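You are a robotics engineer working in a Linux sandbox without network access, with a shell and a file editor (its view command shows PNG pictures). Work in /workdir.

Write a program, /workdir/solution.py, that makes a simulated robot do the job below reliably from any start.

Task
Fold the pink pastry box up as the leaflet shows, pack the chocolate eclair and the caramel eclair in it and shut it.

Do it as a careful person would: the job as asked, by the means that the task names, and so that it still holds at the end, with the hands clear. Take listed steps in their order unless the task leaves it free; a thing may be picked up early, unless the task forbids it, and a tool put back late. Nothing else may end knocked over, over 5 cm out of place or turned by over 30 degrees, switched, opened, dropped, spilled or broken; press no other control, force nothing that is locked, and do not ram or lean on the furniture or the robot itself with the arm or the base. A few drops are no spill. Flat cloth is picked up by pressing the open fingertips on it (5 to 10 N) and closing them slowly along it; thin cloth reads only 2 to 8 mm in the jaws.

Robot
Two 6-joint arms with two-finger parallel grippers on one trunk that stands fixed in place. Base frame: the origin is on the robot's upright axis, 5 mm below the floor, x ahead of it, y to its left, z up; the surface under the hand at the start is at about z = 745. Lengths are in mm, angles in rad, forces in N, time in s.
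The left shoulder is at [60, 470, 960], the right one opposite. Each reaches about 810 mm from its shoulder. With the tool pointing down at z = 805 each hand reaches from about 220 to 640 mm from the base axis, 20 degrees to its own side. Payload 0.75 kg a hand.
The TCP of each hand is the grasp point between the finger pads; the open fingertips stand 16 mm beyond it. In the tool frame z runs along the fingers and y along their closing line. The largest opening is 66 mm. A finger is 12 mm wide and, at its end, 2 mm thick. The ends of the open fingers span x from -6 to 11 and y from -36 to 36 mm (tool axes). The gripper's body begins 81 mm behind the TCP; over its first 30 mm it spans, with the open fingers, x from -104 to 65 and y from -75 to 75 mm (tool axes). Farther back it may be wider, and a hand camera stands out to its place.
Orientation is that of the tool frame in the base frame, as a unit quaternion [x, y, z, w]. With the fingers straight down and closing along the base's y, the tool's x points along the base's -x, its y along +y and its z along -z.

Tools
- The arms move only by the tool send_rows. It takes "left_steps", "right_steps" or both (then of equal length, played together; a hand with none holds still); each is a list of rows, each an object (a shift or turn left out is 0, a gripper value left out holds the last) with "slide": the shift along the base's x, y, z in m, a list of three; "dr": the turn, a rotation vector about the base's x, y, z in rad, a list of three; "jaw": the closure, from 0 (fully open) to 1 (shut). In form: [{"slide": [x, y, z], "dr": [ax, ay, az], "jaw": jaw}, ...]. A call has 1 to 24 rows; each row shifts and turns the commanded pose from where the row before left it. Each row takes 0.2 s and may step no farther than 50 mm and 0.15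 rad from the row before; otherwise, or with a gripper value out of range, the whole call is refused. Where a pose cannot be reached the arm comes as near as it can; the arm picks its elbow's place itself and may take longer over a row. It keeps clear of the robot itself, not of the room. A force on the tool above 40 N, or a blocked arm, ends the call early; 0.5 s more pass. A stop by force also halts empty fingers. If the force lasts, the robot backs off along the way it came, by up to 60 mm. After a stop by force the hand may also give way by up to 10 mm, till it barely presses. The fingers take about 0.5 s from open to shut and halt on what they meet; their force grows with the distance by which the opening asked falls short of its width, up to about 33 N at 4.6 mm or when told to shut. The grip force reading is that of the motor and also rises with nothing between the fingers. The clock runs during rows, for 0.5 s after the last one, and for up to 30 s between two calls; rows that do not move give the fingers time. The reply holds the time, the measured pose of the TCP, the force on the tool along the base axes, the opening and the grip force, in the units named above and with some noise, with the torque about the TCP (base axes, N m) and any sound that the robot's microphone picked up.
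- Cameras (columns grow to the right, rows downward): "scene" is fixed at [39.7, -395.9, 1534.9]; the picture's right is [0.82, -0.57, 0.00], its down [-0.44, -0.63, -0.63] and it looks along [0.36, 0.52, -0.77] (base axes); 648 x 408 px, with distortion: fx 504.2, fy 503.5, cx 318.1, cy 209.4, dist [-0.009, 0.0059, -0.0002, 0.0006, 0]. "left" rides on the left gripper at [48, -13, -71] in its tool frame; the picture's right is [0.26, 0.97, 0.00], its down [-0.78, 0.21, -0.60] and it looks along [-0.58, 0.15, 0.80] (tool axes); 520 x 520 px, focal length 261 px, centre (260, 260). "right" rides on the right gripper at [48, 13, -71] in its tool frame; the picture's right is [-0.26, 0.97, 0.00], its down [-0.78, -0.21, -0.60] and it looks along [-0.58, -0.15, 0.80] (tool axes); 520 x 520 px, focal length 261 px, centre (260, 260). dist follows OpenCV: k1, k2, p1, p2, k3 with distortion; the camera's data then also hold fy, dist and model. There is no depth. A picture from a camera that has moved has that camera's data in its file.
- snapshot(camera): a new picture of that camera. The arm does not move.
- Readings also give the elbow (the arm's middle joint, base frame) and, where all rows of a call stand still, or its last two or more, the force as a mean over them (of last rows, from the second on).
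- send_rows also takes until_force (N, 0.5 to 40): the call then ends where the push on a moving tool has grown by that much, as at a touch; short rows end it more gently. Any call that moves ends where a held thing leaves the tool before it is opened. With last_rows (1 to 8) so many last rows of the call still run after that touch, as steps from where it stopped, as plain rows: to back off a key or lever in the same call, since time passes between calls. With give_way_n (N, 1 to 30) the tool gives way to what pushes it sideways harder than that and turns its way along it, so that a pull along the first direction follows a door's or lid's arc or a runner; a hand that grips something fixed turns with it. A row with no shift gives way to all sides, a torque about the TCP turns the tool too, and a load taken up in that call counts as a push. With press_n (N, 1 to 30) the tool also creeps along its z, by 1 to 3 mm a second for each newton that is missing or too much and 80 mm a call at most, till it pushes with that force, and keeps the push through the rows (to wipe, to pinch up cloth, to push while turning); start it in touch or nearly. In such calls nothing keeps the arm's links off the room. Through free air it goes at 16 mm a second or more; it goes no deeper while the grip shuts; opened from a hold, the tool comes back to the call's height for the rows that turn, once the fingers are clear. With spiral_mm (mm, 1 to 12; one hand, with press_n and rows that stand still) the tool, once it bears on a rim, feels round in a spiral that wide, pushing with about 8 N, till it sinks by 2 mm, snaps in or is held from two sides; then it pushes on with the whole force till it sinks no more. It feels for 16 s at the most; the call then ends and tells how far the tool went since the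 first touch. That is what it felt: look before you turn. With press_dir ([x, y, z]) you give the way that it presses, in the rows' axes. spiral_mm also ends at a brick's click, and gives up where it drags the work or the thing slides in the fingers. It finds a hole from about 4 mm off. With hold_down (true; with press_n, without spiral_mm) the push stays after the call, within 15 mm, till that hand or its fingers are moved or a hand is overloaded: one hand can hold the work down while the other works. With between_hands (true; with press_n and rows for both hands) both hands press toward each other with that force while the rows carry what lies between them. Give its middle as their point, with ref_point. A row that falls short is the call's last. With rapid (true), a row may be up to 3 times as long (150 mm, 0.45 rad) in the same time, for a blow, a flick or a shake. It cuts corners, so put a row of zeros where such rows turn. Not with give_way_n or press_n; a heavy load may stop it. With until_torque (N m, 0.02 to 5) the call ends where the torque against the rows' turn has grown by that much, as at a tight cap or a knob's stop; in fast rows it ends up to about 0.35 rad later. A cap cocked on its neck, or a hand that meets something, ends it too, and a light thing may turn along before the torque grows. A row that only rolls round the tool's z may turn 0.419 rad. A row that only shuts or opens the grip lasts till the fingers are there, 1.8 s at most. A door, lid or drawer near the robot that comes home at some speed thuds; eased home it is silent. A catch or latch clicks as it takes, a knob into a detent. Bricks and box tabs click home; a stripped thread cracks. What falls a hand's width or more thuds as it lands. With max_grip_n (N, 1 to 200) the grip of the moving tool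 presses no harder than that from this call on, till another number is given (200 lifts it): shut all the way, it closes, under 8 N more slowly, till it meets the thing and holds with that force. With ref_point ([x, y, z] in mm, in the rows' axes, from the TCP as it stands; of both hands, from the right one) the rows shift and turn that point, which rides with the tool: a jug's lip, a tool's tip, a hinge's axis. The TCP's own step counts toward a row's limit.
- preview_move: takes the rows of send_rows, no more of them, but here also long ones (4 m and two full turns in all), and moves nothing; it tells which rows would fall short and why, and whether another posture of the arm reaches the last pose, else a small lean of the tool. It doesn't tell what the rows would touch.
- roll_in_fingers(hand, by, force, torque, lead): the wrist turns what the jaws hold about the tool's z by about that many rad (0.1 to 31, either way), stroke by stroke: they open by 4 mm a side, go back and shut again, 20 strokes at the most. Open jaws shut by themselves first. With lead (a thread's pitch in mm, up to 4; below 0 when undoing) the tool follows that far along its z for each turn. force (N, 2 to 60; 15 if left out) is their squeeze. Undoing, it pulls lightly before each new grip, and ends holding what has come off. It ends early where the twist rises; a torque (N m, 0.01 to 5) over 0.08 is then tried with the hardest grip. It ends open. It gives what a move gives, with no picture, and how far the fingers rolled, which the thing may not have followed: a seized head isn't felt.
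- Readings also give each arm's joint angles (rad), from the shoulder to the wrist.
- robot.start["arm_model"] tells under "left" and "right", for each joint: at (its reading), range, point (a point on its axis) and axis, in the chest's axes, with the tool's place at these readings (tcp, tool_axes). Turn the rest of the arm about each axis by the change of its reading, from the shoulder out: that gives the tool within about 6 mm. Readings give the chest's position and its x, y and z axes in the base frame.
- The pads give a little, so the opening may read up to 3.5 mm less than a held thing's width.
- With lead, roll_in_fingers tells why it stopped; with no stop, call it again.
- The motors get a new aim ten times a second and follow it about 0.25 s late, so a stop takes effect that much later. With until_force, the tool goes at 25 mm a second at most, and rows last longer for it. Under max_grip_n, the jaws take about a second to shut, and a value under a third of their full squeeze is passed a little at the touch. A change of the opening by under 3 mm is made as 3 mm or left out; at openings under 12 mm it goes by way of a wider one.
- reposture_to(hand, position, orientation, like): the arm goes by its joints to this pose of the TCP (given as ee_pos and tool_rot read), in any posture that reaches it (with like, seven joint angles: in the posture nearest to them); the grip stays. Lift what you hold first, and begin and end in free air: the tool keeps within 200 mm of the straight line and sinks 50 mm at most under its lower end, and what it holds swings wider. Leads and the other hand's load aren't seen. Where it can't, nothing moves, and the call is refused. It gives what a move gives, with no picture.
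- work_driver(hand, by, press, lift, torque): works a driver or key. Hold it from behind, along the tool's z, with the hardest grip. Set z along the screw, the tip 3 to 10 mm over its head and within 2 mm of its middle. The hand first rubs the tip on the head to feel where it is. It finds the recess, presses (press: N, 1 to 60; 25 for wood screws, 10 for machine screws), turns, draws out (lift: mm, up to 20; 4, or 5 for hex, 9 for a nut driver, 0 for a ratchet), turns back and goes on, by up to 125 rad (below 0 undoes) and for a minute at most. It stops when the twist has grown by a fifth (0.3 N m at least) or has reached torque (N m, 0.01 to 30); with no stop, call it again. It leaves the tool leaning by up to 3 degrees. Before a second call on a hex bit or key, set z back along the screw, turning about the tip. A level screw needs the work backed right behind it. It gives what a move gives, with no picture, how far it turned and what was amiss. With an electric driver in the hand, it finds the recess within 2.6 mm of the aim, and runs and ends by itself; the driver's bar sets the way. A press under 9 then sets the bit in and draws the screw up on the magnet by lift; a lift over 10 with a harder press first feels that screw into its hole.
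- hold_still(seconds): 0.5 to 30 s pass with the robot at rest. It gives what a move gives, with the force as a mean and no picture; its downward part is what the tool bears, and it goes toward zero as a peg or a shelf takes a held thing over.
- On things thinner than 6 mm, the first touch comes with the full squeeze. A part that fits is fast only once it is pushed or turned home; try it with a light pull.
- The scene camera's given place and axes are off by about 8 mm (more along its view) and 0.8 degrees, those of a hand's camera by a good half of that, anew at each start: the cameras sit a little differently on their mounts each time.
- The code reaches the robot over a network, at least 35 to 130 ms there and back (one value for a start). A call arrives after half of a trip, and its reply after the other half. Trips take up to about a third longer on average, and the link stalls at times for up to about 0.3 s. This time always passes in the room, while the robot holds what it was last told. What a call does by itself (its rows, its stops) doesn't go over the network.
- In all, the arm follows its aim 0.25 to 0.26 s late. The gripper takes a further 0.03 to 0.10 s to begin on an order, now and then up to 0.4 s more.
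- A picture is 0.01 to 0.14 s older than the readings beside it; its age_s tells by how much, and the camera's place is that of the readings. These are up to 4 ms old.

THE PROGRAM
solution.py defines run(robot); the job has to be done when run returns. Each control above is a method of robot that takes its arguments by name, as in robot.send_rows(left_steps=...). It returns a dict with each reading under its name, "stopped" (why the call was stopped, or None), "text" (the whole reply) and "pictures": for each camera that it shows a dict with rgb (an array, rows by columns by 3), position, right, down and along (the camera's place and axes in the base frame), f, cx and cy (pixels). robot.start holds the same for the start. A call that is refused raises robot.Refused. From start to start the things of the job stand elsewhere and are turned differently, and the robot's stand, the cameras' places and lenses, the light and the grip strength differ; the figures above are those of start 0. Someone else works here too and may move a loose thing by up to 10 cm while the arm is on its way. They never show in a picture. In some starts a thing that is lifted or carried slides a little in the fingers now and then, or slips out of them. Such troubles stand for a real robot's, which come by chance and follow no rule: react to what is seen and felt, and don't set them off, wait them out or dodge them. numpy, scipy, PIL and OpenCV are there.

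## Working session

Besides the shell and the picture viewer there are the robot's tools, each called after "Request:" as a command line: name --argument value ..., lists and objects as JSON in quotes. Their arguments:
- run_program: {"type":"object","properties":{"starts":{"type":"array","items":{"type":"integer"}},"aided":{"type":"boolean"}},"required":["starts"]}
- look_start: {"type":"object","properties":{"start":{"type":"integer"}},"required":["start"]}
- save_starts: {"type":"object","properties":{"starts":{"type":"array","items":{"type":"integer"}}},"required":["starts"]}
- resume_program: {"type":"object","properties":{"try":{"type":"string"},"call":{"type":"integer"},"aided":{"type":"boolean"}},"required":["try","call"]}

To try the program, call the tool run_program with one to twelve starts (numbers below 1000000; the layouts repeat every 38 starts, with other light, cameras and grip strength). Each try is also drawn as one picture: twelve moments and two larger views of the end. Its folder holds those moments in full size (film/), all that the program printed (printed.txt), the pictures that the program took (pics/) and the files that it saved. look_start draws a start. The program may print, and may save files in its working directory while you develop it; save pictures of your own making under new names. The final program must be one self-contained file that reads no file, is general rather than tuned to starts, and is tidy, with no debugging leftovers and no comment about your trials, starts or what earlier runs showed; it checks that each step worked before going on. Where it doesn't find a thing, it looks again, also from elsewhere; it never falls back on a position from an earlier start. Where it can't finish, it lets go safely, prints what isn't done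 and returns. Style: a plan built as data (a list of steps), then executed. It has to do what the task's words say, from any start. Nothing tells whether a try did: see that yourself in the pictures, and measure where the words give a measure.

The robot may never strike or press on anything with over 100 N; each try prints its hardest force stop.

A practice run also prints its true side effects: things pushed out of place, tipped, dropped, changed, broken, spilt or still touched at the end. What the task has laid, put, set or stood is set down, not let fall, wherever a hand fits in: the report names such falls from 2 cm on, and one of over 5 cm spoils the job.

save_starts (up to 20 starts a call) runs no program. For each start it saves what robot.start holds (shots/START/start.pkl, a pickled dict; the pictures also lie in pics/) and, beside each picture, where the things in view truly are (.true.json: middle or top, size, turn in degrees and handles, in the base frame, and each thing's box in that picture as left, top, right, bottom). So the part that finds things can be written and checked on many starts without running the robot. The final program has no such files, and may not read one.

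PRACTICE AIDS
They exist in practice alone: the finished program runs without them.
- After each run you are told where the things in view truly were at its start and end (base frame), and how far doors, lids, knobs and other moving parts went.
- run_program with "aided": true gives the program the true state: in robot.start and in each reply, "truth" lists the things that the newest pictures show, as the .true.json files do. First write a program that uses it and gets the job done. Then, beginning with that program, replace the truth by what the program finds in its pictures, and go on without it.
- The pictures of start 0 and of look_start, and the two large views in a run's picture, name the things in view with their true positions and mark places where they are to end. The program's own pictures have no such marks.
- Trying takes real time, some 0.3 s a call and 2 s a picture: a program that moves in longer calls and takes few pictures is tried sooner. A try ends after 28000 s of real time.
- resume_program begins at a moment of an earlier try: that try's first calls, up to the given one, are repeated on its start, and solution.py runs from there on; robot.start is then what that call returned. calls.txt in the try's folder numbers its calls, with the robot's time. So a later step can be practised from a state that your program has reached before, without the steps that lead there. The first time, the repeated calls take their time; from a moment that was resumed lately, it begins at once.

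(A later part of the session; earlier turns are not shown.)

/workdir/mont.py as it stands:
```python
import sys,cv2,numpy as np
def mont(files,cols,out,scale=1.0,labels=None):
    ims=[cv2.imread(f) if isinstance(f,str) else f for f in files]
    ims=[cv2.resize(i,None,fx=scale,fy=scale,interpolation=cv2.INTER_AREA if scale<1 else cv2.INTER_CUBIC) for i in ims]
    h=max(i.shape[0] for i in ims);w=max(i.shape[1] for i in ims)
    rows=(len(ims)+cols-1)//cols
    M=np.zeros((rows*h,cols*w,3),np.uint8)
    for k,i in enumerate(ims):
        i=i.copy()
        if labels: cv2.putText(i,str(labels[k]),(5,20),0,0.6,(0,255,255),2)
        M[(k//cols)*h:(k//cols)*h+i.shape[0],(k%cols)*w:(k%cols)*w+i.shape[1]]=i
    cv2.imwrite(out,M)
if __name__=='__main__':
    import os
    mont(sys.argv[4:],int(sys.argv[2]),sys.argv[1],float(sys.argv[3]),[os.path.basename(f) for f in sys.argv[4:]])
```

```bash
cd /workdir; ls -R runs/003_start0; cut -c1-700 runs/003_start0/printed.txt; cat runs/003_start0/calls.txt
```

```text
runs/003_start0:
calls.txt
film
film.png
pics
printed.txt
solution.py

runs/003_start0/film:
00_0s.png
01_0s.png
02_5s.png
03_5s.png
04_5s.png
05_5s.png
06_5s.png
07_5s.png
08_5s.png
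09_5s.png
10_5s.png
11_5s.png

runs/003_start0/pics:
000_left.json
000_left.png
000_right.json
000_right.png
000_scene.json
000_scene.png
002_left.json
002_left.png
005_left.json
005_left.png
006_scene.json
006_scene.png
/workdir/runs/003_start0 ['.link', 'solution.py', 'printed.txt', 'pics'] True
['Refused', 'start']
dict_keys(['stopped', 'text', 'time_s', 'left_ee_pos', 'left_tool_rot', 'left_ft_force', 'left_moment', 'left_finger_gap', 'left_grip_force', 'left_joint angles', 'left_elbow', 'right_ee_pos', 'right_tool_rot', 'right_ft_force', 'right_moment', 'right_finger_gap', 'right_grip_force', 'right_joint angles', 'right_elbow', 'chest position', 'chest axes', 'truth', 'pictures', 'arm_model'])
[{'name': 'pink pastry box', 'centre': [343.0, 103.0, 747.0], 'size': [166.0, 103.0, 3.0], 'yaw': -110.0, 'tilt': 0, 'foot_top_z': [745.0, 748.0]}, {'name': 'chocolate eclair', 'centre': [477.0, -175.0, 762.0], 'size': [101.0, 35.0, 25.0], 'yaw': -70.0, 'tilt': 0, 'foot_top_z': [749.0, 775.0]}, {'name': 'pink pastry box inside', 'top': [347.0, 102.0, 748.0], 'size': [122.0, 76.0], 'yaw': -110.0}, {'name': 'caramel eclair', 'centre': [407.0, -204.0, 762.0], 'size': [101.0, 36.0, 25.0], 'yaw': -66.0, 'tilt': 0, 'foot_top_z': [749.0, 774.0]}, {'name': 'white eclair tray', 'centre': [442.0, -190.0, 749.0], 'size': [170.0, 160.0, 8.0], 'yaw': -158.0, 'tilt': 0, 'foot_top_z': [745.0, 753.0]}, {'na
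1.3781788349151611
dict_keys(['stopped', 'text', 'time_s', 'left_ee_pos', 'left_tool_rot', 'left_ft_force', 'left_moment', 'left_finger_gap', 'left_grip_force', 'left_joint angles', 'left_elbow', 'right_ee_pos', 'right_tool_rot', 'right_ft_force', 'right_moment', 'right_finger_gap', 'right_grip_force', 'right_joint angles', 'right_elbow', "left joints allow a turn about the tool's z of", 'chest position', 'chest axes', 'truth', 'pictures']) dict_keys([])
time_s: 2.6
left_ee_pos: [391.5, 97.8, 1028.1]
left_tool_rot: [-0.002, 0.768, -0.001, 0.641]
left_ft_force: [0.7, -1.5, 2.1]
left_moment: [-0.01, 0.06, -0.08]
left_finger_gap: 66.0
left_grip_force: 0.0
left_joint angles: [1.223, 0.3, 0.0, 1.854, -1.607, 1.182, 2.131]
left_elbow: [110.2, 332.9, 1229.1]
right_ee_pos: [374.0, -188.0, 975.5]
right_tool_rot: [0.001, 1.0, -0.005, -0.004]
right_ft_force: [-0.8, 0.5, 0.0]
right_moment: [0.09, -0.08, -0.03]
right_finger_gap: 66.0
right_grip_force: 0.1
right_joint angles: [0.733, 0.248, 0.0, 1.529, -0.002, 1.381, 0.733]
right_elbow: [157.0, -382.0, 1236.0]
left joints allow a turn about the tool's z of: [5.061, -0.873]
chest position: [0.0, 0.1, 959.9]
chest axes: [[1.0, 0.0, 0.0], [0.0, 1.0, 0.0], [0.0, 0.0, 1.0]]
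[{'name': 'pink pastry box', 'centre': [343.0, 103.0, 747.0], 'size': [166.0, 103.0, 3.0], 'yaw': -110.0, 'tilt': 0, 'foot_top_z': [745.0, 748.0]}, {'name': 'chocolate eclair', 'centre': [477.0, -175.0, 762.0], 'size': [101.0, 35.0, 25.0], 'yaw': -70.0, 'tilt': 0, 'foot_top_z': [749.0, 775.0]}, {'na
0.43055152893066406
dict_keys(['stopped', 'text', 'taken', 'truth', 'pictures']) dict_keys(['left'])
taken
{'position': array([312.3,  85.3, 992.4]), 'right': array([-0.0446,  0.9655, -0.2567]), 'down': array([-0.4515,  0.2097,  0.8673]), 'along': array([0.8912, 0.1546, 0.4266]), 'f': 261.0, 'cx': 260.0, 'cy': 260.0, 'age_s': 0.112}
{'stopped': None, 'text': 'left hand would fall short: row 1 (row 1: joint 2 at its end (1 is at the shoulder); short by 363.0 mm and 0.0 rad; no clear posture reaches the last pose from here)', 'left hand would fall short': 'row 1 (row 1: joint 2 at its end (1 is at the shoulder); short by 363.0 mm and 0.0 rad; no clear posture reaches the last pose from here)', 'truth': [{'name': 'pink pastry box', 'centre': [343.0, 103.0, 747.0], 'size': [166.0, 103.0, 3.0], 'yaw': -110.0, 'tilt': 0, 'foot_top_z': [745.0, 748.0]}, {'name': 'chocolate eclair', 'centre': [477.0, -175.0, 762.0], 'size': [101.0, 35.0, 25.0], 'yaw': -70.0, 'tilt': 0, 'foot_top_z': [749.0, 775.0]}, {'name': 'pink pastry box ins
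1 2.6 s send_rows
2 2.6 s snapshot
3 5.2 s send_rows
4 5.2 s snapshot
5 5.2 s snapshot
6 5.3 s preview_move
```

```bash
cd /workdir; python3 mont.py v/a.png 3 1 runs/003_start0/pics/00[256]*.png
```

```text
(no output)
```

View /workdir/v/a.png

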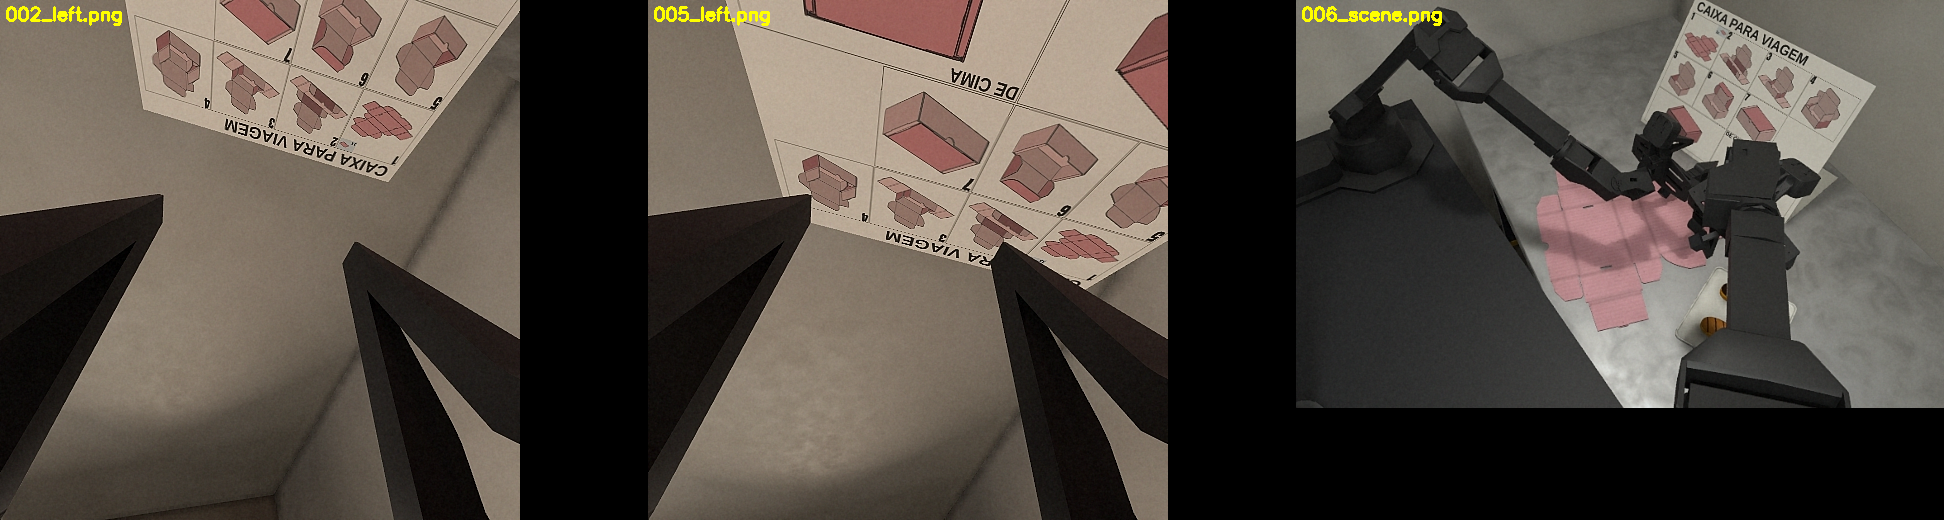

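```bash
cd /workdir; cat > dev0.py <<'E'
import numpy as np, cv2, pickle
from scipy.spatial.transform import Rotation as Ro
A=np.array
def unit(v): v=A(v,float); return v/np.linalg.norm(v)
def frame(z,x=None,y=None):
    z=unit(z)
    if x is not None:
        x=A(x,float); x=unit(x-z*(x@z)); y=np.cross(z,x)
    else:
        y=A(y,float); y=unit(y-z*(y@z)); x=np.cross(y,z)
    return np.column_stack([x,y,z])
class Bot:
    def __init__(s,robot):
        s.r=robot; s.last=robot.start; s.cmd={}; s.log=[]
        for h in('left','right'): s.cmd[h]=s.pose(h)
    def pose(s,h): return A(s.last[h+'_ee_pos'],float),Ro.from_quat(s.last[h+'_tool_rot']).as_matrix()
    def go(s,left=None,right=None,v=30,w=0.14,still=0,**kw):
        T={h:t for h,t in(('left',left),('right',right)) if t is not None}
        n=1;D={}
        for h,t in T.items():
            p,R=s.cmd[h]
            p1=p if t[0] is None else A(t[0],float); R1=R if t[1] is None else t[1]
            d=p1-p; rv=Ro.from_matrix(R1@R.T).as_rotvec()
            n=max(n,int(np.ceil(np.linalg.norm(d)/v)),int(np.ceil(np.linalg.norm(rv)/w)))
            D[h]=(d,rv,t[2] if len(t)>2 else None); s.cmd[h]=(p1,R1)
        rows={h:[dict(slide=list(d/n/1000),dr=list(rv/n),**({} if j is None else {'jaw':j}))]*n+[{}]*still for h,(d,rv,j) in D.items()}
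        for i in range(0,n+still,24):
            s.last=s.r.send_rows(**{h+'_steps':r[i:i+24] for h,r in rows.items()},**kw)
            if s.last['stopped']: print('STOP',s.last['stopped']); break
        return s.last
    def show(s,h,tag=''):
        p,R=s.pose(h); c,Rc=s.cmd[h]
        print(tag,h,'t',s.last['time_s'],'p',p.round(1),'err',(p-c).round(1),'rerr',np.degrees(Ro.from_matrix(R@Rc.T).as_rotvec()).round(1),'F',s.last[h+'_ft_force'],'gap',s.last[h+'_finger_gap'],'q',s.last[h+'_joint angles'])
    def snap(s,c):
        r=s.r.snapshot(camera=c); s.log.append((c,r['pictures'][c],{k:v for k,v in s.last.items() if k!='pictures'},r.get('truth')))
        return r['pictures'][c]
    def save(s): pickle.dump(s.log,open('log.pkl','wb'))
E
cat > solution.py <<'E'
import sys; sys.path.insert(0,'/workdir')
from dev0 import *
def run(robot):
    b=Bot(robot)
    D=frame([0,0,-1],x=[-1,0,0])
    b.go(right=([350,-400,1000],D)); b.show('right')
    R=frame([0.3,0,-1],x=[-1,0,0])
    for p in ([640,240,960],[660,130,960],[670,10,960],[610,200,900],[620,80,900]):
        b.go(left=(p,R)); b.show('left'); b.snap('left')
    # blank from above
    R=frame([-0.3,0,-1],x=[-1,0,0])
    for p in ([400,100,1000],[300,170,850],[270,20,850],[420,-10,850],[540,40,850]):
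        b.go(left=(p,R)); b.show('left'); b.snap('left')
    # look at right gripper
    b.go(left=([380,130,950],frame([0,-0.8,-0.6],x=[0,1,0])))
    b.go(right=([380,-80,930],D,0)); b.show('left'); b.show('right'); b.snap('left'); b.snap('scene')
    b.go(right=([380,-80,930],frame([0,0,-1],x=[0,-1,0]),0)); b.show('right'); b.snap('left')
    b.go(right=(None,None,1),still=4); b.show('right'); b.snap('left'); b.snap('right')
    b.go(right=([380,-80,930],frame([0,0,-1],x=[-1,-1,0]),1)); b.show('right'); b.snap('left')
    b.go(right=([380,-80,930],D,1)); b.show('right'); b.snap('left')
    b.go(right=([380,-80,930],frame([0,0,-1],x=[0,1,0]),1)); b.show('right'); b.snap('left')
    b.go(right=(None,None,0),still=4); b.show('right'); b.snap('left')
    b.save()
E
```

```text
(no output)
```

Request:
run_program --starts '[0]' --aided true

```text
start 0: the program ran to its end; ended at 40 s after 38 calls; force stops 0; side effects: none; picture: runs/004_start0/film.png
truly, at the start (base frame, mm): pink pastry box middle [343.0, 103.0, 747.0], turned -110.0 degrees; chocolate eclair middle [477.0, -175.0, 762.0], turned -70.0 degrees; pink pastry box inside top [347.0, 102.0, 748.0], turned -110.0 degrees; caramel eclair middle [407.0, -204.0, 762.0], turned -66.0 degrees; white eclair tray middle [442.0, -190.0, 749.0], turned -158.0 degrees; pink pastry box right inner wall middle [285.0, -58.0, 747.0], turned to -0.0 degrees (shut 90.0, open 0.0); pink pastry box right back ear middle [382.0, -19.0, 747.0], turned to 0.0 degrees (shut 90.0, open 0.0); pink pastry box front wall middle [269.0, 130.0, 747.0], turned to 0.0 degrees (shut 90.0, open 0.0); pink pastry box right lid wing middle [460.0, -37.0, 747.0], turned to 0.0 degrees (shut 90.0, open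 0.0); pink pastry box back wall middle [418.0, 76.0, 747.0], turned to -0.0 degrees (shut 90.0, open 0.0); pink pastry box right wall top middle [295.0, -30.0, 747.0], turned to -0.0 degrees (shut 90.0, open 0.0); pink pastry box right outer wall middle [306.0, -1.0, 747.0], turned to -0.0 degrees (shut 90.0, open 0.0); pink pastry box left outer wall middle [381.0, 208.0, 747.0], turned to -0.0 degrees (shut 90.0, open 0.0); pink pastry box right front ear middle [236.0, 33.0, 747.0], turned to -0.0 degrees (shut 90.0, open 0.0); pink pastry box left front ear middle [305.0, 226.0, 747.0], turned to -0.0 degrees (shut 90.0, open 0.0); pink pastry box left back ear middle [451.0, 173.0, 747.0], turned to 0.0 degrees (shut 90.0, open 0.0)
truly, at the end (base frame, mm): pink pastry box middle [343.0, 103.0, 747.0], turned -110.0 degrees; chocolate eclair middle [477.0, -175.0, 762.0], turned -70.0 degrees; pink pastry box inside top [347.0, 102.0, 748.0], turned -110.0 degrees; caramel eclair middle [407.0, -204.0, 762.0], turned -66.0 degrees; pink pastry box right back ear middle [382.0, -19.0, 747.0], turned to 0.0 degrees (shut 90.0, open 0.0); pink pastry box right lid wing middle [460.0, -37.0, 747.0], turned to 0.0 degrees (shut 90.0, open 0.0); pink pastry box right wall top middle [295.0, -30.0, 747.0], turned to -0.0 degrees (shut 90.0, open 0.0); pink pastry box right inner wall middle [285.0, -58.0, 747.0], turned to -0.0 degrees (shut 90.0, open 0.0); pink pastry box right outer wall middle [306.0, -1.0, 747.0], turned to -0.0 degrees (shut 90.0, open 0.0); white eclair tray middle [442.0, -190.0, 749.0], turned -158.0 degrees; pink pastry box left inner wall middle [402.0, 265.0, 747.0], turned to -0.0 degrees (shut 90.0, open 0.0); pink pastry box left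 wall top middle [392.0, 237.0, 747.0], turned to -0.0 degrees (shut 90.0, open 0.0); pink pastry box back wall middle [418.0, 76.0, 747.0], turned to -0.0 degrees (shut 90.0, open 0.0); pink pastry box left front ear middle [305.0, 226.0, 747.0], turned to -0.0 degrees (shut 90.0, open 0.0); pink pastry box lid middle [491.0, 50.0, 747.0], turned to -0.0 degrees (shut 90.0, open 0.0); pink pastry box left outer wall middle [381.0, 208.0, 747.0], turned to -0.0 degrees (shut 90.0, open 0.0)
truly, parts that move: pink pastry box right inner wall turns from 90 (shut) to 0 (open) degrees: -0 at the start, -0 to -0 on the way, -0 at the end; pink pastry box right back ear turns from 90 (shut) to 0 (open) degrees: 0 at the start, 0 to 0 on the way, 0 at the end; pink pastry box front wall turns from 90 (shut) to 0 (open) degrees: 0 at the start, 0 to 0 on the way, 0 at the end; pink pastry box right lid wing turns from 90 (shut) to 0 (open) degrees: 0 at the start, 0 to 0 on the way, 0 at the end; pink pastry box back wall turns from 90 (shut) to 0 (open) degrees: -0 at the start, -0 to -0 on the way, -0 at the end; pink pastry box right wall top turns from 90 (shut) to 0 (open) degrees: -0 at the start, -0 to -0 on the way, -0 at the end; pink pastry box right outer wall turns from 90 (shut) to 0 (open) degrees: -0 at the start, -0 to -0 on the way, -0 at the end; pink pastry box left outer wall turns from 90 (shut) to 0 (open) degrees: -0 at the start, -0 to -0 on the way, -0 at the end
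2. ] err [-29.7 221.6   2. ] rerr [-0.8  0.1 -0.3] F [0.0, 0.8, 1.7] gap 66.0 q [0.422, 1.035, 0.0, 0.227, -0.105, 1.609, 0.401]
 left t 9.0 p [577.4 418.8 887.6] err [-32.6 218.8 -12.4] rerr [-0.6  2.  -0.2] F [9.9, -1.7, -1.9] gap 66.0 q [0.105, 0.487, 0.0, 1.484, -0.021, 0.915, 0.113]
 left t 10.6 p [586.8 303.5 901.1] err [-33.2 223.5   1.1] rerr [-0.8  0.3 -0.2] F [-9.3, 3.2, -1.1] gap 66.0 q [0.335, 0.567, 0.0, 1.3, -0.094, 1.0, 0.374]
 left t 13.0 p [375.3 321.2 998.5] err [-24.7 221.2  -1.5] rerr [-0.4  0.3  0.5] F [7.5, -2.8, 0.6] gap 66.0 q [0.375, 0.164, 0.0, 1.599, 0.117, 1.656, 0.375]
 left t 15.1 p [270.9 390.2 855.1] err [-29.1 220.2   5.1] rerr [-0.6  0.5  0.6] F [5.5, -1.9, -1.5] gap 66.0 q [0.278, 0.033, 0.0, 2.323, 0.108, 1.077, 0.22]
 left t 16.9 p [238.9 247.5 858.4] err [-31.1 227.5   8.4] rerr [-0.3 -0.3  0.3] F [-4.4, 3.7, 0.9] gap 66.0 q [0.754, 0.134, 0.0, 2.164, 0.23, 1.063, 0.623]
 left t 18.7 p [385.2 214.  855.1] err [-34.8 224.    5.1] rerr [-0.6 -0.   0.6] F [-7.1, 4.4, 0.9] gap 66.0 q [0.585, 0.506, 0.0, 1.576, 0.176, 1.302, 0.525]
 left t 20.3 p [506.5 261.5 854.5] err [-33.5 221.5   4.5] rerr [-0.6  0.2  0.6] F [-10.2, 4.1, 0.2] gap 66.0 q [0.387, 0.798, 0.0, 1.049, 0.122, 1.566, 0.379]
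 left t 26.5 p [351.4 350.9 951.2] err [-28.6 220.9   1.2] rerr [-0.8  2.1 -0.7] F [6.7, 0.0, -2.0] gap 66.0 q [-0.141, 0.028, 0.0, 2.225, 0.967, 1.309, -2.185]
 right t 26.5 p [380.1 -83.  932.6] err [ 0.1 -3.   2.6] rerr [-0.1 -0.3  0. ] F [-5.4, -6.2, -1.7] gap 66.0 q [0.881, 0.546, 0.0, 1.201, -0.005, 1.393, 0.881]
 right t 29.6 p [377.1 -81.1 931.6] err [-2.9 -1.1  1.6] rerr [ 0.1  1.4 -0.2] F [-5.3, -6.7, -1.1] gap 66.0 q [0.88, 0.559, 0.0, 1.185, 0.019, 1.414, -0.693]
 right t 31.6 p [377.  -81.1 931.6] err [-3.  -1.1  1.6] rerr [0.1 1.4 0. ] F [-4.3, -5.4, -1.9] gap 0.0 q [0.88, 0.559, 0.0, 1.185, 0.019, 1.415, -0.695]
 right t 33.4 p [379.8 -80.2 930.3] err [-0.2 -0.2  0.3] rerr [0.3 0.7 0.3] F [3.7, 2.2, 2.3] gap 0.0 q [0.878, 0.56, 0.0, 1.189, 0.014, 1.398, 0.086]
 right t 35.2 p [379.4 -80.9 926.5] err [-0.6 -0.9 -3.5] rerr [-0.2  0.   0.5] F [1.6, 2.8, 1.0] gap 0.0 q [0.885, 0.559, 0.0, 1.201, -0.002, 1.386, 0.874]
 right t 38.3 p [379.6 -81.1 930.8] err [-0.4 -1.1  0.8] rerr [-1.5 -0.2  0.2] F [-5.6, -7.1, -1.8] gap 0.0 q [0.89, 0.565, 0.0, 1.175, -0.019, 1.419, 2.461]
 right t 40.3 p [379.6 -81.1 930.8] err [-0.4 -1.1  0.8] rerr [-1.5 -0.2  0.2] F [-4.1, -4.8, -1.2] gap 65.8 q [0.89, 0.565, 0.0, 1.175, -0.019, 1.419, 2.463]
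```

```bash
cd /workdir; head -8 runs/004_start0/printed.txt; ls runs/004_start0/pics/*.png | tr '\n' ' '; python3 - <<'E'
from mont import *
import glob
F=sorted(glob.glob('runs/004_start0/pics/*.png'))[-9:]
mont([cv2.imread(f) for f in F],3,'v/a.png',1.0,[f[-13:] for f in F])
E
```

```text
 right t 2.2 p [ 353.4 -396.1 1001.8] err [3.4 3.9 1.8] rerr [0.2 0.2 0.2] F [4.3, 2.3, 0.7] gap 66.0 q [0.243, -0.162, 0.0, 1.948, 0.005, 1.358, 0.237]
 left t 5.1 p [637.7 240.  959.2] err [-2.3  0.  -0.8] rerr [-0.4  1.  -0.3] F [-12.4, 6.3, -2.6] gap 66.0 q [0.412, 0.941, 0.0, 0.421, -0.101, 1.524, 0.4]
 left t 6.0 p [640.6 233.6 960.7] err [-19.4 103.6   0.7] rerr [-0.7  0.3 -0.2] F [-5.6, 2.8, 0.3] gap 66.0 q [0.419, 1.016, 0.0, 0.267, -0.103, 1.592, 0.401]
 left t 6.8 p [640.3 231.6 962. ] err [-29.7 221.6   2. ] rerr [-0.8  0.1 -0.3] F [0.0, 0.8, 1.7] gap 66.0 q [0.422, 1.035, 0.0, 0.227, -0.105, 1.609, 0.401]
 left t 9.0 p [577.4 418.8 887.6] err [-32.6 218.8 -12.4] rerr [-0.6  2.  -0.2] F [9.9, -1.7, -1.9] gap 66.0 q [0.105, 0.487, 0.0, 1.484, -0.021, 0.915, 0.113]
 left t 10.6 p [586.8 303.5 901.1] err [-33.2 223.5   1.1] rerr [-0.8  0.3 -0.2] F [-9.3, 3.2, -1.1] gap 66.0 q [0.335, 0.567, 0.0, 1.3, -0.094, 1.0, 0.374]
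 left t 13.0 p [375.3 321.2 998.5] err [-24.7 221.2  -1.5] rerr [-0.4  0.3  0.5] F [7.5, -2.8, 0.6] gap 66.0 q [0.375, 0.164, 0.0, 1.599, 0.117, 1.656, 0.375]
 left t 15.1 p [270.9 390.2 855.1] err [-29.1 220.2   5.1] rerr [-0.6  0.5  0.6] F [5.5, -1.9, -1.5] gap 66.0 q [0.278, 0.033, 0.0, 2.323, 0.108, 1.077, 0.22]
runs/004_start0/pics/000_left.png runs/004_start0/pics/000_right.png runs/004_start0/pics/000_scene.png runs/004_start0/pics/004_left.png runs/004_start0/pics/006_left.png runs/004_start0/pics/008_left.png runs/004_start0/pics/010_left.png runs/004_start0/pics/013_left.png runs/004_start0/pics/015_left.png runs/004_start0/pics/017_left.png runs/004_start0/pics/020_left.png runs/004_start0/pics/022_left.png runs/004_start0/pics/024_left.png runs/004_start0/pics/028_left.png runs/004_start0/pics/029_scene.png runs/004_start0/pics/031_left.png runs/004_start0/pics/033_left.png runs/004_start0/pics/035_right.png runs/004_start0/pics/037_left.png runs/004_start0/pics/039_left.png runs/004_start0/pics/042_left.png runs/004_start0/pics/044_left.png 
```

View /workdir/v/a.png

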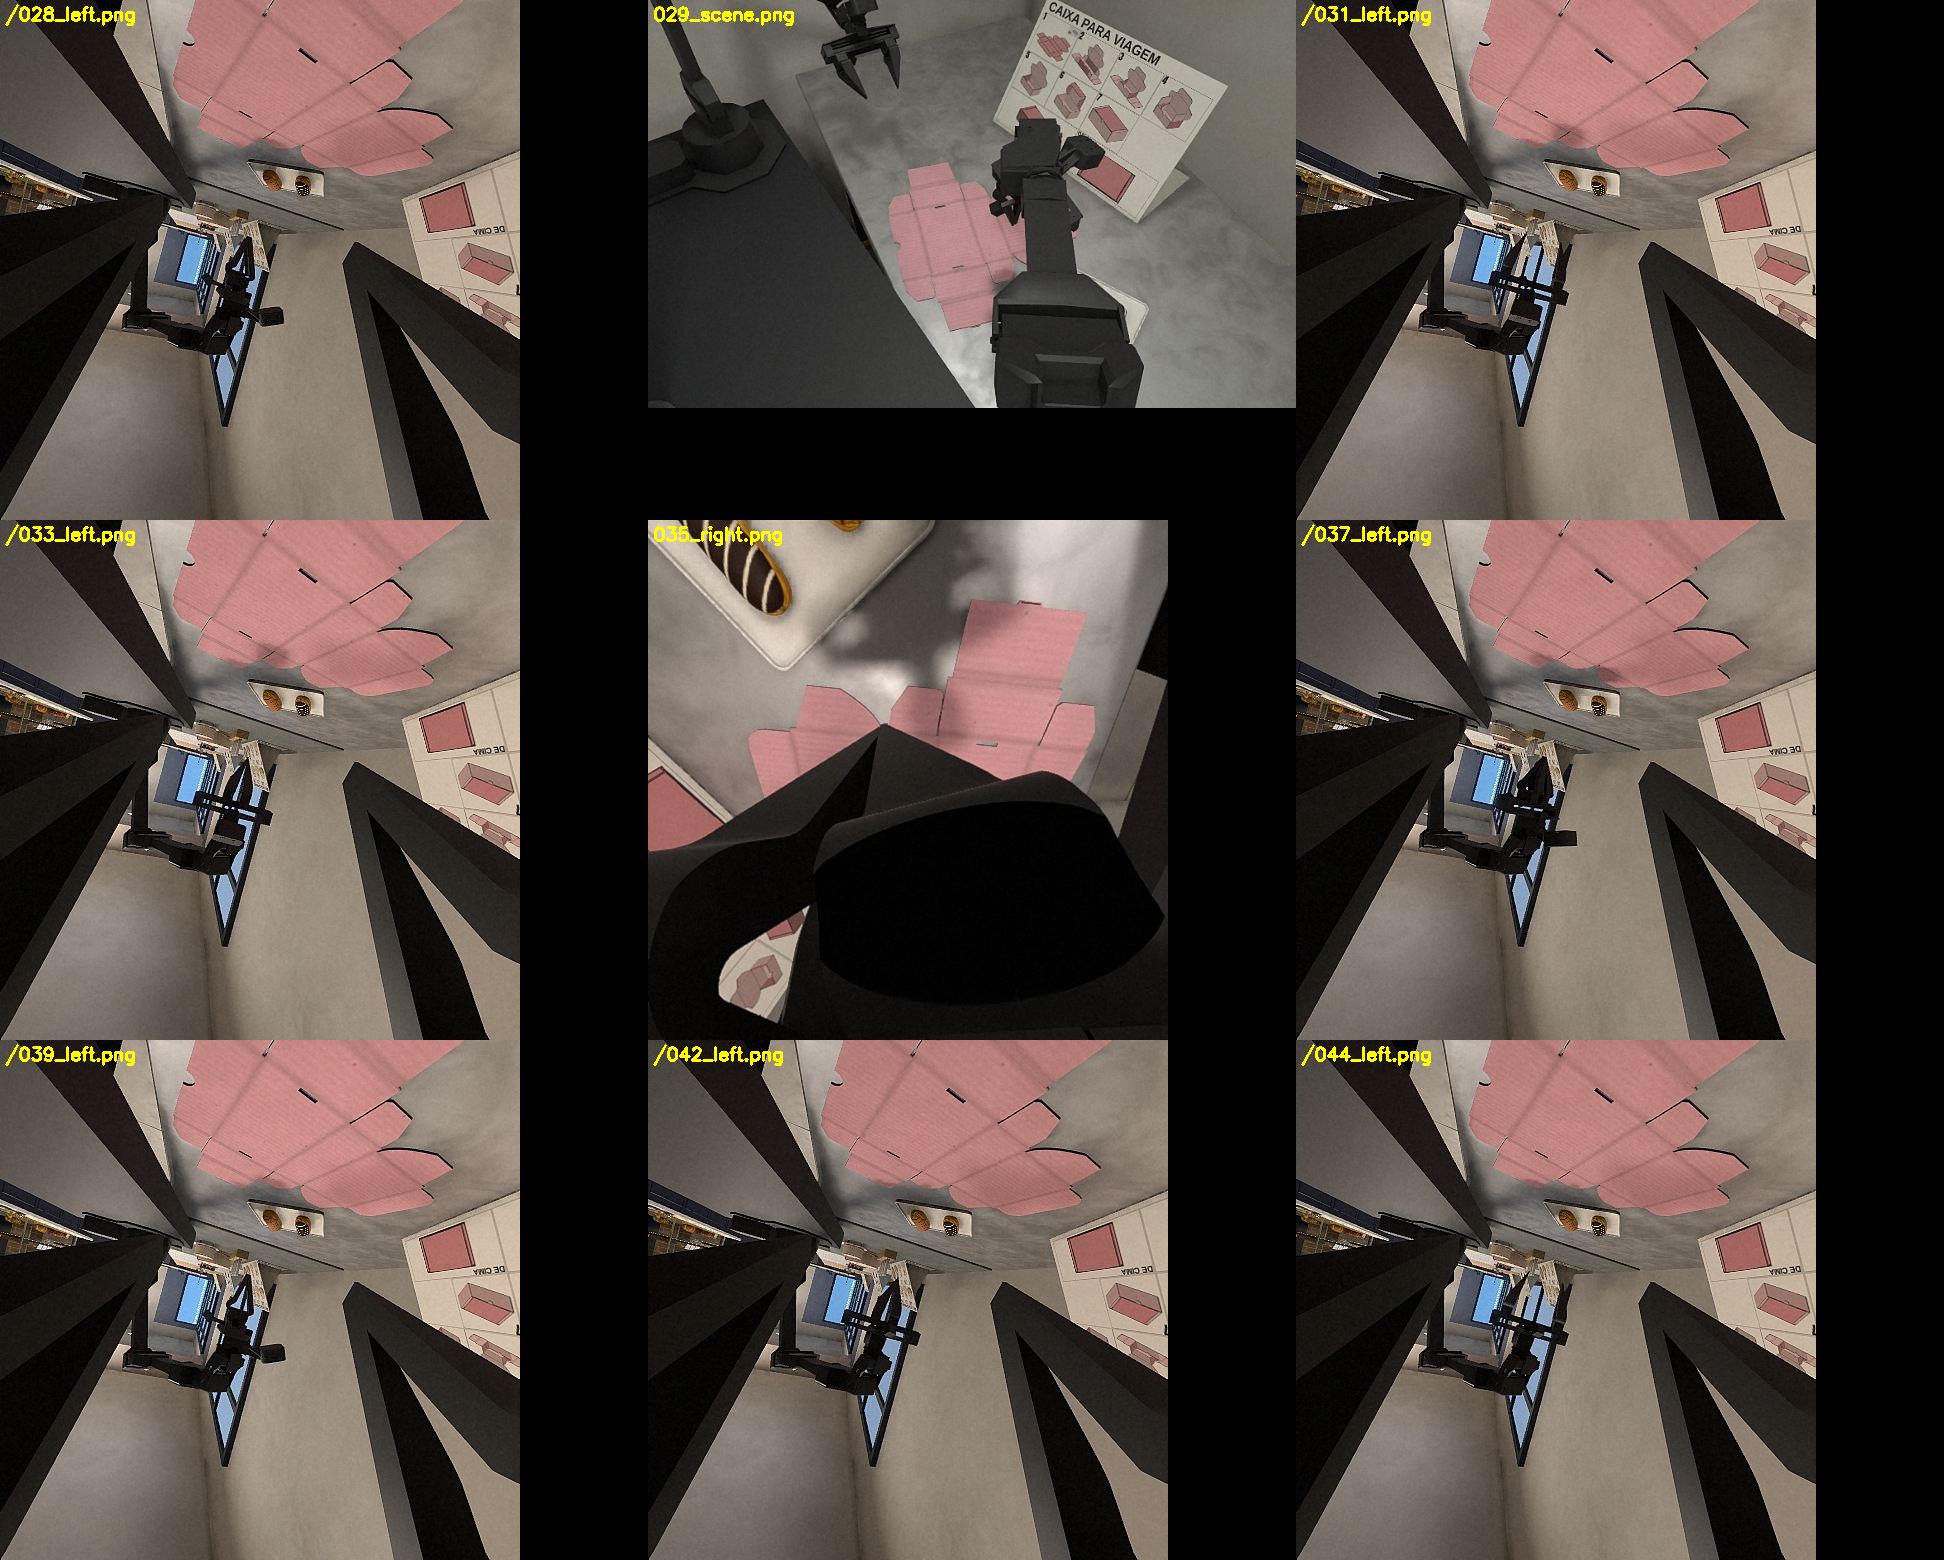

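```bash
cd /workdir; which gcc g++ cc; python3 -c "import matplotlib" ; python3 -c "import numba"; python3 --version; cat >> dev0.py <<'E'
SIDE={'left':1,'right':-1}
def Rz(a): c,s=np.cos(a),np.sin(a); return A([[c,-s,0],[s,c,0],[0,0,1.]])
def Ry(a): c,s=np.cos(a),np.sin(a); return A([[c,0,s],[0,1.,0],[-s,0,c]])
def Rx(a): c,s=np.cos(a),np.sin(a); return A([[1.,0,0],[0,c,-s],[0,s,c]])
LO=A([-3.054,-1.815,0.035,-3.054,-1.8326,-3.054]); HI=A([3.054,1.2217,3.1067,3.054,2.199,3.054])
def q6(q): return A([q[0],q[1],q[3],q[4],q[5],q[6]])
def fk(h,q):
    m=-SIDE[h]; S=A([60,470*SIDE[h],960.])
    R1=Rz(m*q[0]); E=S+R1@Ry(q[1])@A([59.55,0,300]); R3=R1@Ry(q[1]+q[2]); W=E+R3@A([0,0,300.])
    R=R3@Rz(m*q[3])@Ry(q[4])@Rz(m*q[5])
    return W+R[:,2]*199.7,R,E,W
def ik(h,p,R,flip=False):
    m=-SIDE[h]; S=A([60,470*SIDE[h],960.]); W=p-R[:,2]*199.7-S
    az=np.arctan2(W[1],W[0]); r=np.hypot(W[0],W[1]); d=np.hypot(r,W[2]); L1=305.85;L2=300.;off=np.arctan2(59.55,300)
    if d>L1+L2: return None
    a=np.arctan2(r,W[2])-np.arccos((L1*L1+d*d-L2*L2)/(2*L1*d)); e=np.arccos((d*d-L1*L1-L2*L2)/(2*L1*L2))
    M=(Rz(az)@Ry(a+e)).T@R
    b=np.arccos(np.clip(M[2,2],-1,1)); s=-1 if flip else 1
    return A([m*az,a-off,e+off,m*np.arctan2(s*M[1,2],s*M[0,2]),s*b,m*np.arctan2(s*M[2,1],-s*M[2,0])])
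def ok(h,p,R):
    q=ik(h,A(p,float),R); return q is not None and (q>LO).all() and (q<HI).all()
E
python3 - <<'E'
from dev0 import *
L=pickle.load(open('runs/004_start0/log.pkl','rb'))
for c,p,r,t in L[::3]:
    for h in SIDE:
        q=q6(r[h+'_joint angles']); P,R,E,W=fk(h,q)
        Rr=Ro.from_quat(r[h+'_tool_rot']).as_matrix()
        print(h,(P-r[h+'_ee_pos']).round(1),np.degrees(Ro.from_matrix(R@Rr.T).as_rotvec()).round(2),(E-r[h+'_elbow']).round(1),(ik(h,A(r[h+'_ee_pos']),Rr)-q).round(3))
        if c==h: print('   cam',(Rr.T@(p['position']-r[h+'_ee_pos'])).round(1),(Rr.T@np.column_stack([p['right'],p['down'],p['along']])).T.round(3).tolist())
for s in range(4):
    r=pickle.load(open(f'shots/{s}/start.pkl','rb'))
    for h in SIDE:
        p=r['pictures'][h];Rr=Ro.from_quat(r[h+'_tool_rot']).as_matrix()
        print(s,h,(Rr.T@(p['position']-r[h+'_ee_pos'])).round(1),(Rr.T@np.column_stack([p['right'],p['down'],p['along']])).T.round(3).tolist())
E
```

```text
Python 3.13.15
left [-0.4 -0.4 -0.7] [-0.01  0.02  0.02] [ 0.3  0.2 -0.5] [-0.001  0.004 -0.01   0.     0.006 -0.002]
   cam [ 49.5 -12.  -71. ] [[0.258, 0.966, 0.003], [-0.773, 0.208, -0.599], [-0.579, 0.152, 0.801]]
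right [-0.2  0.2  0. ] [-0.    0.03  0.11] [-0.6  0.5 -0.1] [-0.001  0.     0.    -0.    -0.001  0.001]
left [-0.1  0.  -0.4] [ 0.02  0.03 -0.03] [-0.1 -0.3  0.3] [-0.    -0.001 -0.     0.     0.     0.   ]
   cam [ 50.1 -11.7 -71.3] [[0.256, 0.967, 0.002], [-0.774, 0.206, -0.598], [-0.579, 0.152, 0.801]]
right [-0.2  0.2  0. ] [-0.    0.03  0.11] [-0.6  0.5 -0.1] [-0.001  0.     0.    -0.    -0.001  0.001]
left [ 0.2 -0.2  0.1] [-0.04  0.14 -0.05] [-0.2 -0.1 -0.1] [ 0.    -0.002  0.002 -0.001 -0.003  0.002]
   cam [ 49.2 -11.9 -71.2] [[0.255, 0.967, 0.001], [-0.776, 0.205, -0.597], [-0.577, 0.151, 0.802]]
right [ 0.1 -0.4  0. ] [-0.    0.03 -0.  ] [-0.5  0.3 -0.2] [ 0.001 -0.     0.    -0.    -0.001  0.001]
left [-0.2  0.4 -0.5] [0.06 0.09 0.06] [ 0.4  0.1 -0.3] [ 0.    -0.001 -0.     0.    -0.001 -0.001]
   cam [ 49.1 -12.2 -71.5] [[0.255, 0.967, 0.002], [-0.774, 0.205, -0.599], [-0.579, 0.151, 0.801]]
right [ 0.1 -0.4  0. ] [-0.    0.03 -0.  ] [ 0.5  0.4 -0.5] [ 0.001 -0.     0.    -0.    -0.001  0.001]
left [0.1 0.1 0.3] [ 0.04 -0.02 -0.03] [ 0.2 -0.6  0.1] [-0.     0.001  0.001  0.001 -0.001 -0.001]
   cam [ 49.3 -12.1 -71.8] [[0.253, 0.967, 0.001], [-0.776, 0.204, -0.597], [-0.578, 0.151, 0.802]]
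right [-0.2  0.3 -0.2] [-0.12  0.05  0.11] [-0.7  0.3  0.1] [-0.001 -0.002  0.003  0.001 -0.003  0.001]
left [0.1 0.1 0.3] [ 0.04 -0.02 -0.03] [ 0.2 -0.6  0.1] [-0.     0.001  0.001  0.001 -0.001 -0.001]
   cam [ 49.3 -12.1 -71.8] [[0.253, 0.967, 0.001], [-0.776, 0.204, -0.597], [-0.578, 0.151, 0.802]]
right [-0.  -0.2 -0.6] [-0.04  0.06 -0.05] [-0.2  0.2 -0.2] [ 0.    -0.001 -0.001 -0.     0.001 -0.   ]
left [0.2 0.1 0.4] [ 0.04 -0.02 -0.03] [ 0.2 -0.6  0.1] [-0.     0.001  0.001  0.001 -0.001 -0.001]
   cam [ 49.3 -12.  -71.8] [[0.253, 0.967, 0.001], [-0.776, 0.204, -0.597], [-0.578, 0.151, 0.802]]
right [ 0.  -0.3  0.5] [ 0.09  0.03 -0.11] [-0.2 -0.1  0.3] [ 0.001  0.002 -0.001 -0.001  0.    -0.001]
0 left [ 49.1 -11.8 -71.3] [[0.256, 0.967, 0.002], [-0.775, 0.206, -0.598], [-0.578, 0.152, 0.802]]
0 right [ 49.3  12.1 -70.8] [[-0.257, 0.966, 0.002], [-0.774, -0.205, -0.599], [-0.578, -0.155, 0.801]]
1 left [ 49.3 -11.8 -71.6] [[0.255, 0.967, -0.001], [-0.776, 0.204, -0.597], [-0.577, 0.153, 0.802]]
1 right [ 49.5  12.3 -70.7] [[-0.256, 0.967, -0.001], [-0.775, -0.206, -0.597], [-0.577, -0.152, 0.802]]
2 left [ 49.5 -11.8 -71.6] [[0.256, 0.967, 0.001], [-0.776, 0.206, -0.596], [-0.577, 0.152, 0.803]]
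2 right [ 49.4  11.8 -70.9] [[-0.256, 0.967, -0.001], [-0.775, -0.206, -0.598], [-0.578, -0.152, 0.802]]
3 left [ 50.8 -12.5 -70.2] [[0.256, 0.967, -0.001], [-0.776, 0.205, -0.597], [-0.577, 0.153, 0.802]]
3 right [ 49.2  11.9 -71.2] [[-0.256, 0.967, -0.002], [-0.776, -0.207, -0.596], [-0.577, -0.152, 0.803]]which: no gcc in (/usr/local/sbin:/usr/local/bin:/usr/sbin:/usr/bin:/sbin:/bin)
which: no g++ in (/usr/local/sbin:/usr/local/bin:/usr/sbin:/usr/bin:/sbin:/bin)
which: no cc in (/usr/local/sbin:/usr/local/bin:/usr/sbin:/usr/bin:/sbin:/bin)
Traceback (most recent call last):
  File "<string>", line 1, in <module>
    import matplotlib
ModuleNotFoundError: No module named 'matplotlib'
Traceback (most recent call last):
  File "<string>", line 1, in <module>
    import numba
ModuleNotFoundError: No module named 'numba'
```

```bash
cd /workdir; cat > solution.py <<'E'
import sys; sys.path.insert(0,'/workdir')
from dev0 import *
def run(robot):
    sys.stdout=open('out.txt','w',buffering=1)
    b=Bot(robot)
    def go(h,p,R,j=None):
        if not ok(h,p,R): print('skip',h,p); return False
        b.go(**{h:(p,R,j)},still=2); b.show(h); return True
    D=frame([0,0,-1],x=[-1,0,0])
    go('right',[350,-400,1000],D)
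    R=frame([0.7,-0.3,-1],x=[-1,0,0])
    for p in ([620,130,950],[620,40,950],[600,-50,940],[590,120,880],[590,0,880]):
        if go('left',p,R): b.snap('left')
    R=frame([-0.2,-0.15,-1],x=[-1,0,0])
    for p in ([400,60,950],[280,130,830],[400,130,830],[260,20,830],[480,100,830]):
        if go('left',p,R): b.snap('left')
    go('left',[500,30,830],frame([0.2,-0.4,-1],x=[-1,1,0])); b.snap('left')
    # look at right gripper
    go('left',[350,60,1020],frame([0,0.1,-1],x=[0,1,0]))
    for j in (0,1):
      for a in (0,45,90,135,180) if j==0 else (180,135,90,45,0):
        a=np.radians(a)
        if go('right',[350,70,860],frame([0.0,1,-0.3],x=[-np.sin(a),0,-np.cos(a)]),j): b.snap('left')
      b.snap('right')
    b.snap('scene')
    b.save()
E
python3 - <<'E'
from dev0 import *
for a in np.radians([0,45,90,135,180]): print(ik('right',A([350,70,860.]),frame([0.0,1,-0.3],x=[-np.sin(a),0,-np.cos(a)])))
E
```

```text
[ 0.87707728  0.75712107  1.63570552  2.08239971  0.77871538 -2.47321959]
[ 0.87707728  0.75712107  1.63570552  2.08239971  0.77871538 -1.66628367]
[ 0.87707728  0.75712107  1.63570552  2.08239971  0.77871538 -0.90242327]
[ 0.87707728  0.75712107  1.63570552  2.08239971  0.77871538 -0.13856287]
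[0.87707728 0.75712107 1.63570552 2.08239971 0.77871538 0.66837306]
```

Request:
run_program --starts '[4]' --aided true

```text
start 4: the program ran to its end; ended at 50 s after 43 calls; force stops 0; side effects: none; picture: runs/005_start4/film.png
truly, at the start (base frame, mm): pink pastry box middle [327.0, -14.0, 733.0], turned -89.0 degrees; chocolate eclair middle [484.0, -293.0, 748.0], turned -145.0 degrees; pink pastry box inside top [331.0, -14.0, 735.0], turned -89.0 degrees; caramel eclair middle [437.0, -232.0, 748.0], turned -141.0 degrees; white eclair tray middle [460.0, -262.0, 736.0], turned 127.0 degrees; pink pastry box front wall middle [248.0, -15.0, 733.0], turned to 0.0 degrees (shut 90.0, open 0.0); pink pastry box left front ear middle [248.0, 88.0, 733.0], turned to -0.0 degrees (shut 90.0, open 0.0); pink pastry box left outer wall middle [325.0, 97.0, 733.0], turned to -0.0 degrees (shut 90.0, open 0.0); pink pastry box right inner wall middle [329.0, -185.0, 733.0], turned to -0.0 degrees (shut 90.0, open 0.0); pink pastry box back wall middle [406.0, -13.0, 733.0], turned to -0.0 degrees (shut 90.0, open 0.0); pink pastry box left wall top middle [325.0, 128.0, 733.0], turned to -0.0 degrees (shut 90.0, open 0.0); pink pastry box right front ear middle [250.0, -117.0, 733.0], turned to -0.0 degrees (shut 90.0, open 0.0); pink pastry box right wall top middle [328.0, -155.0, 733.0], turned to -0.0 degrees (shut 90.0, open 0.0); pink pastry box right outer wall middle [328.0, -125.0, 733.0], turned to -0.0 degrees (shut 90.0, open 0.0); pink pastry box left back ear middle [403.0, 90.0, 733.0], turned to 0.0 degrees (shut 90.0, open 0.0); pink pastry box left inner wall middle [325.0, 158.0, 733.0], turned to -0.0 degrees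 (shut 90.0, open 0.0)
truly, at the end (base frame, mm): pink pastry box middle [327.0, -14.0, 733.0], turned -89.0 degrees; chocolate eclair middle [484.0, -293.0, 748.0], turned -145.0 degrees; pink pastry box inside top [331.0, -14.0, 735.0], turned -89.0 degrees; caramel eclair middle [437.0, -232.0, 748.0], turned -141.0 degrees; pink pastry box left outer wall middle [325.0, 97.0, 733.0], turned to -0.0 degrees (shut 90.0, open 0.0); pink pastry box left wall top middle [325.0, 128.0, 733.0], turned to -0.0 degrees (shut 90.0, open 0.0); pink pastry box left back ear middle [403.0, 90.0, 733.0], turned to 0.0 degrees (shut 90.0, open 0.0); pink pastry box left front ear middle [248.0, 88.0, 733.0], turned to -0.0 degrees (shut 90.0, open 0.0); pink pastry box left inner wall middle [325.0, 158.0, 733.0], turned to -0.0 degrees (shut 90.0, open 0.0); pink pastry box back wall middle [406.0, -13.0, 733.0], turned to -0.0 degrees (shut 90.0, open 0.0); pink pastry box front wall middle [248.0, -15.0, 733.0], turned to 0.0 degrees (shut 90.0, open 0.0); pink pastry box left lid wing middle [483.0, 80.0, 733.0], turned to 0.0 degrees (shut 90.0, open 0.0); pink pastry box lid middle [483.0, -12.0, 733.0], turned to -0.0 degrees (shut 90.0, open 0.0); pink pastry box right outer wall middle [328.0, -125.0, 733.0], turned to -0.0 degrees (shut 90.0, open 0.0); pink pastry box right back ear middle [406.0, -115.0, 733.0], turned to 0.0 degrees (shut 90.0, open 0.0); pink pastry box right front ear middle [250.0, -117.0, 733.0], turned to -0.0 degrees (shut 90.0, open 0.0)
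truly, parts that move: pink pastry box front wall turns from 90 (shut) to 0 (open) degrees: 0 at the start, 0 to 0 on the way, 0 at the end; pink pastry box left front ear turns from 90 (shut) to 0 (open) degrees: -0 at the start, -0 to -0 on the way, -0 at the end; pink pastry box left outer wall turns from 90 (shut) to 0 (open) degrees: -0 at the start, -0 to -0 on the way, -0 at the end; pink pastry box right inner wall turns from 90 (shut) to 0 (open) degrees: -0 at the start, -0 to -0 on the way, -0 at the end; pink pastry box back wall turns from 90 (shut) to 0 (open) degrees: -0 at the start, -0 to -0 on the way, -0 at the end; pink pastry box left wall top turns from 90 (shut) to 0 (open) degrees: -0 at the start, -0 to -0 on the way, -0 at the end; pink pastry box right front ear turns from 90 (shut) to 0 (open) degrees: -0 at the start, -0 to -0 on the way, -0 at the end; pink pastry box right wall top turns from 90 (shut) to 0 (open) degrees: -0 at the start, -0 to -0 on the way, -0 at the end
```

```bash
cd /workdir; grep -c . runs/005_start4/out.txt; grep -E 'skip|STOP' runs/005_start4/out.txt; python3 - <<'E'
from mont import *
import pickle
L=pickle.load(open('runs/005_start4/log.pkl','rb'))
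print([c for c,*_ in L])
I=[np.ascontiguousarray(p['rgb'][::-1,::-1,::-1]) for c,p,*_ in L]
mont(I[:4],2,'v/a.png',1.5)
mont(I[-13:-1],4,'v/b.png',0.9)
E
```

```text
23
skip left [620, 40, 950]
skip left [600, -50, 940]
['left', 'left', 'left', 'left', 'left', 'left', 'left', 'left', 'left', 'left', 'left', 'left', 'left', 'left', 'right', 'left', 'left', 'left', 'left', 'left', 'right', 'scene']
```

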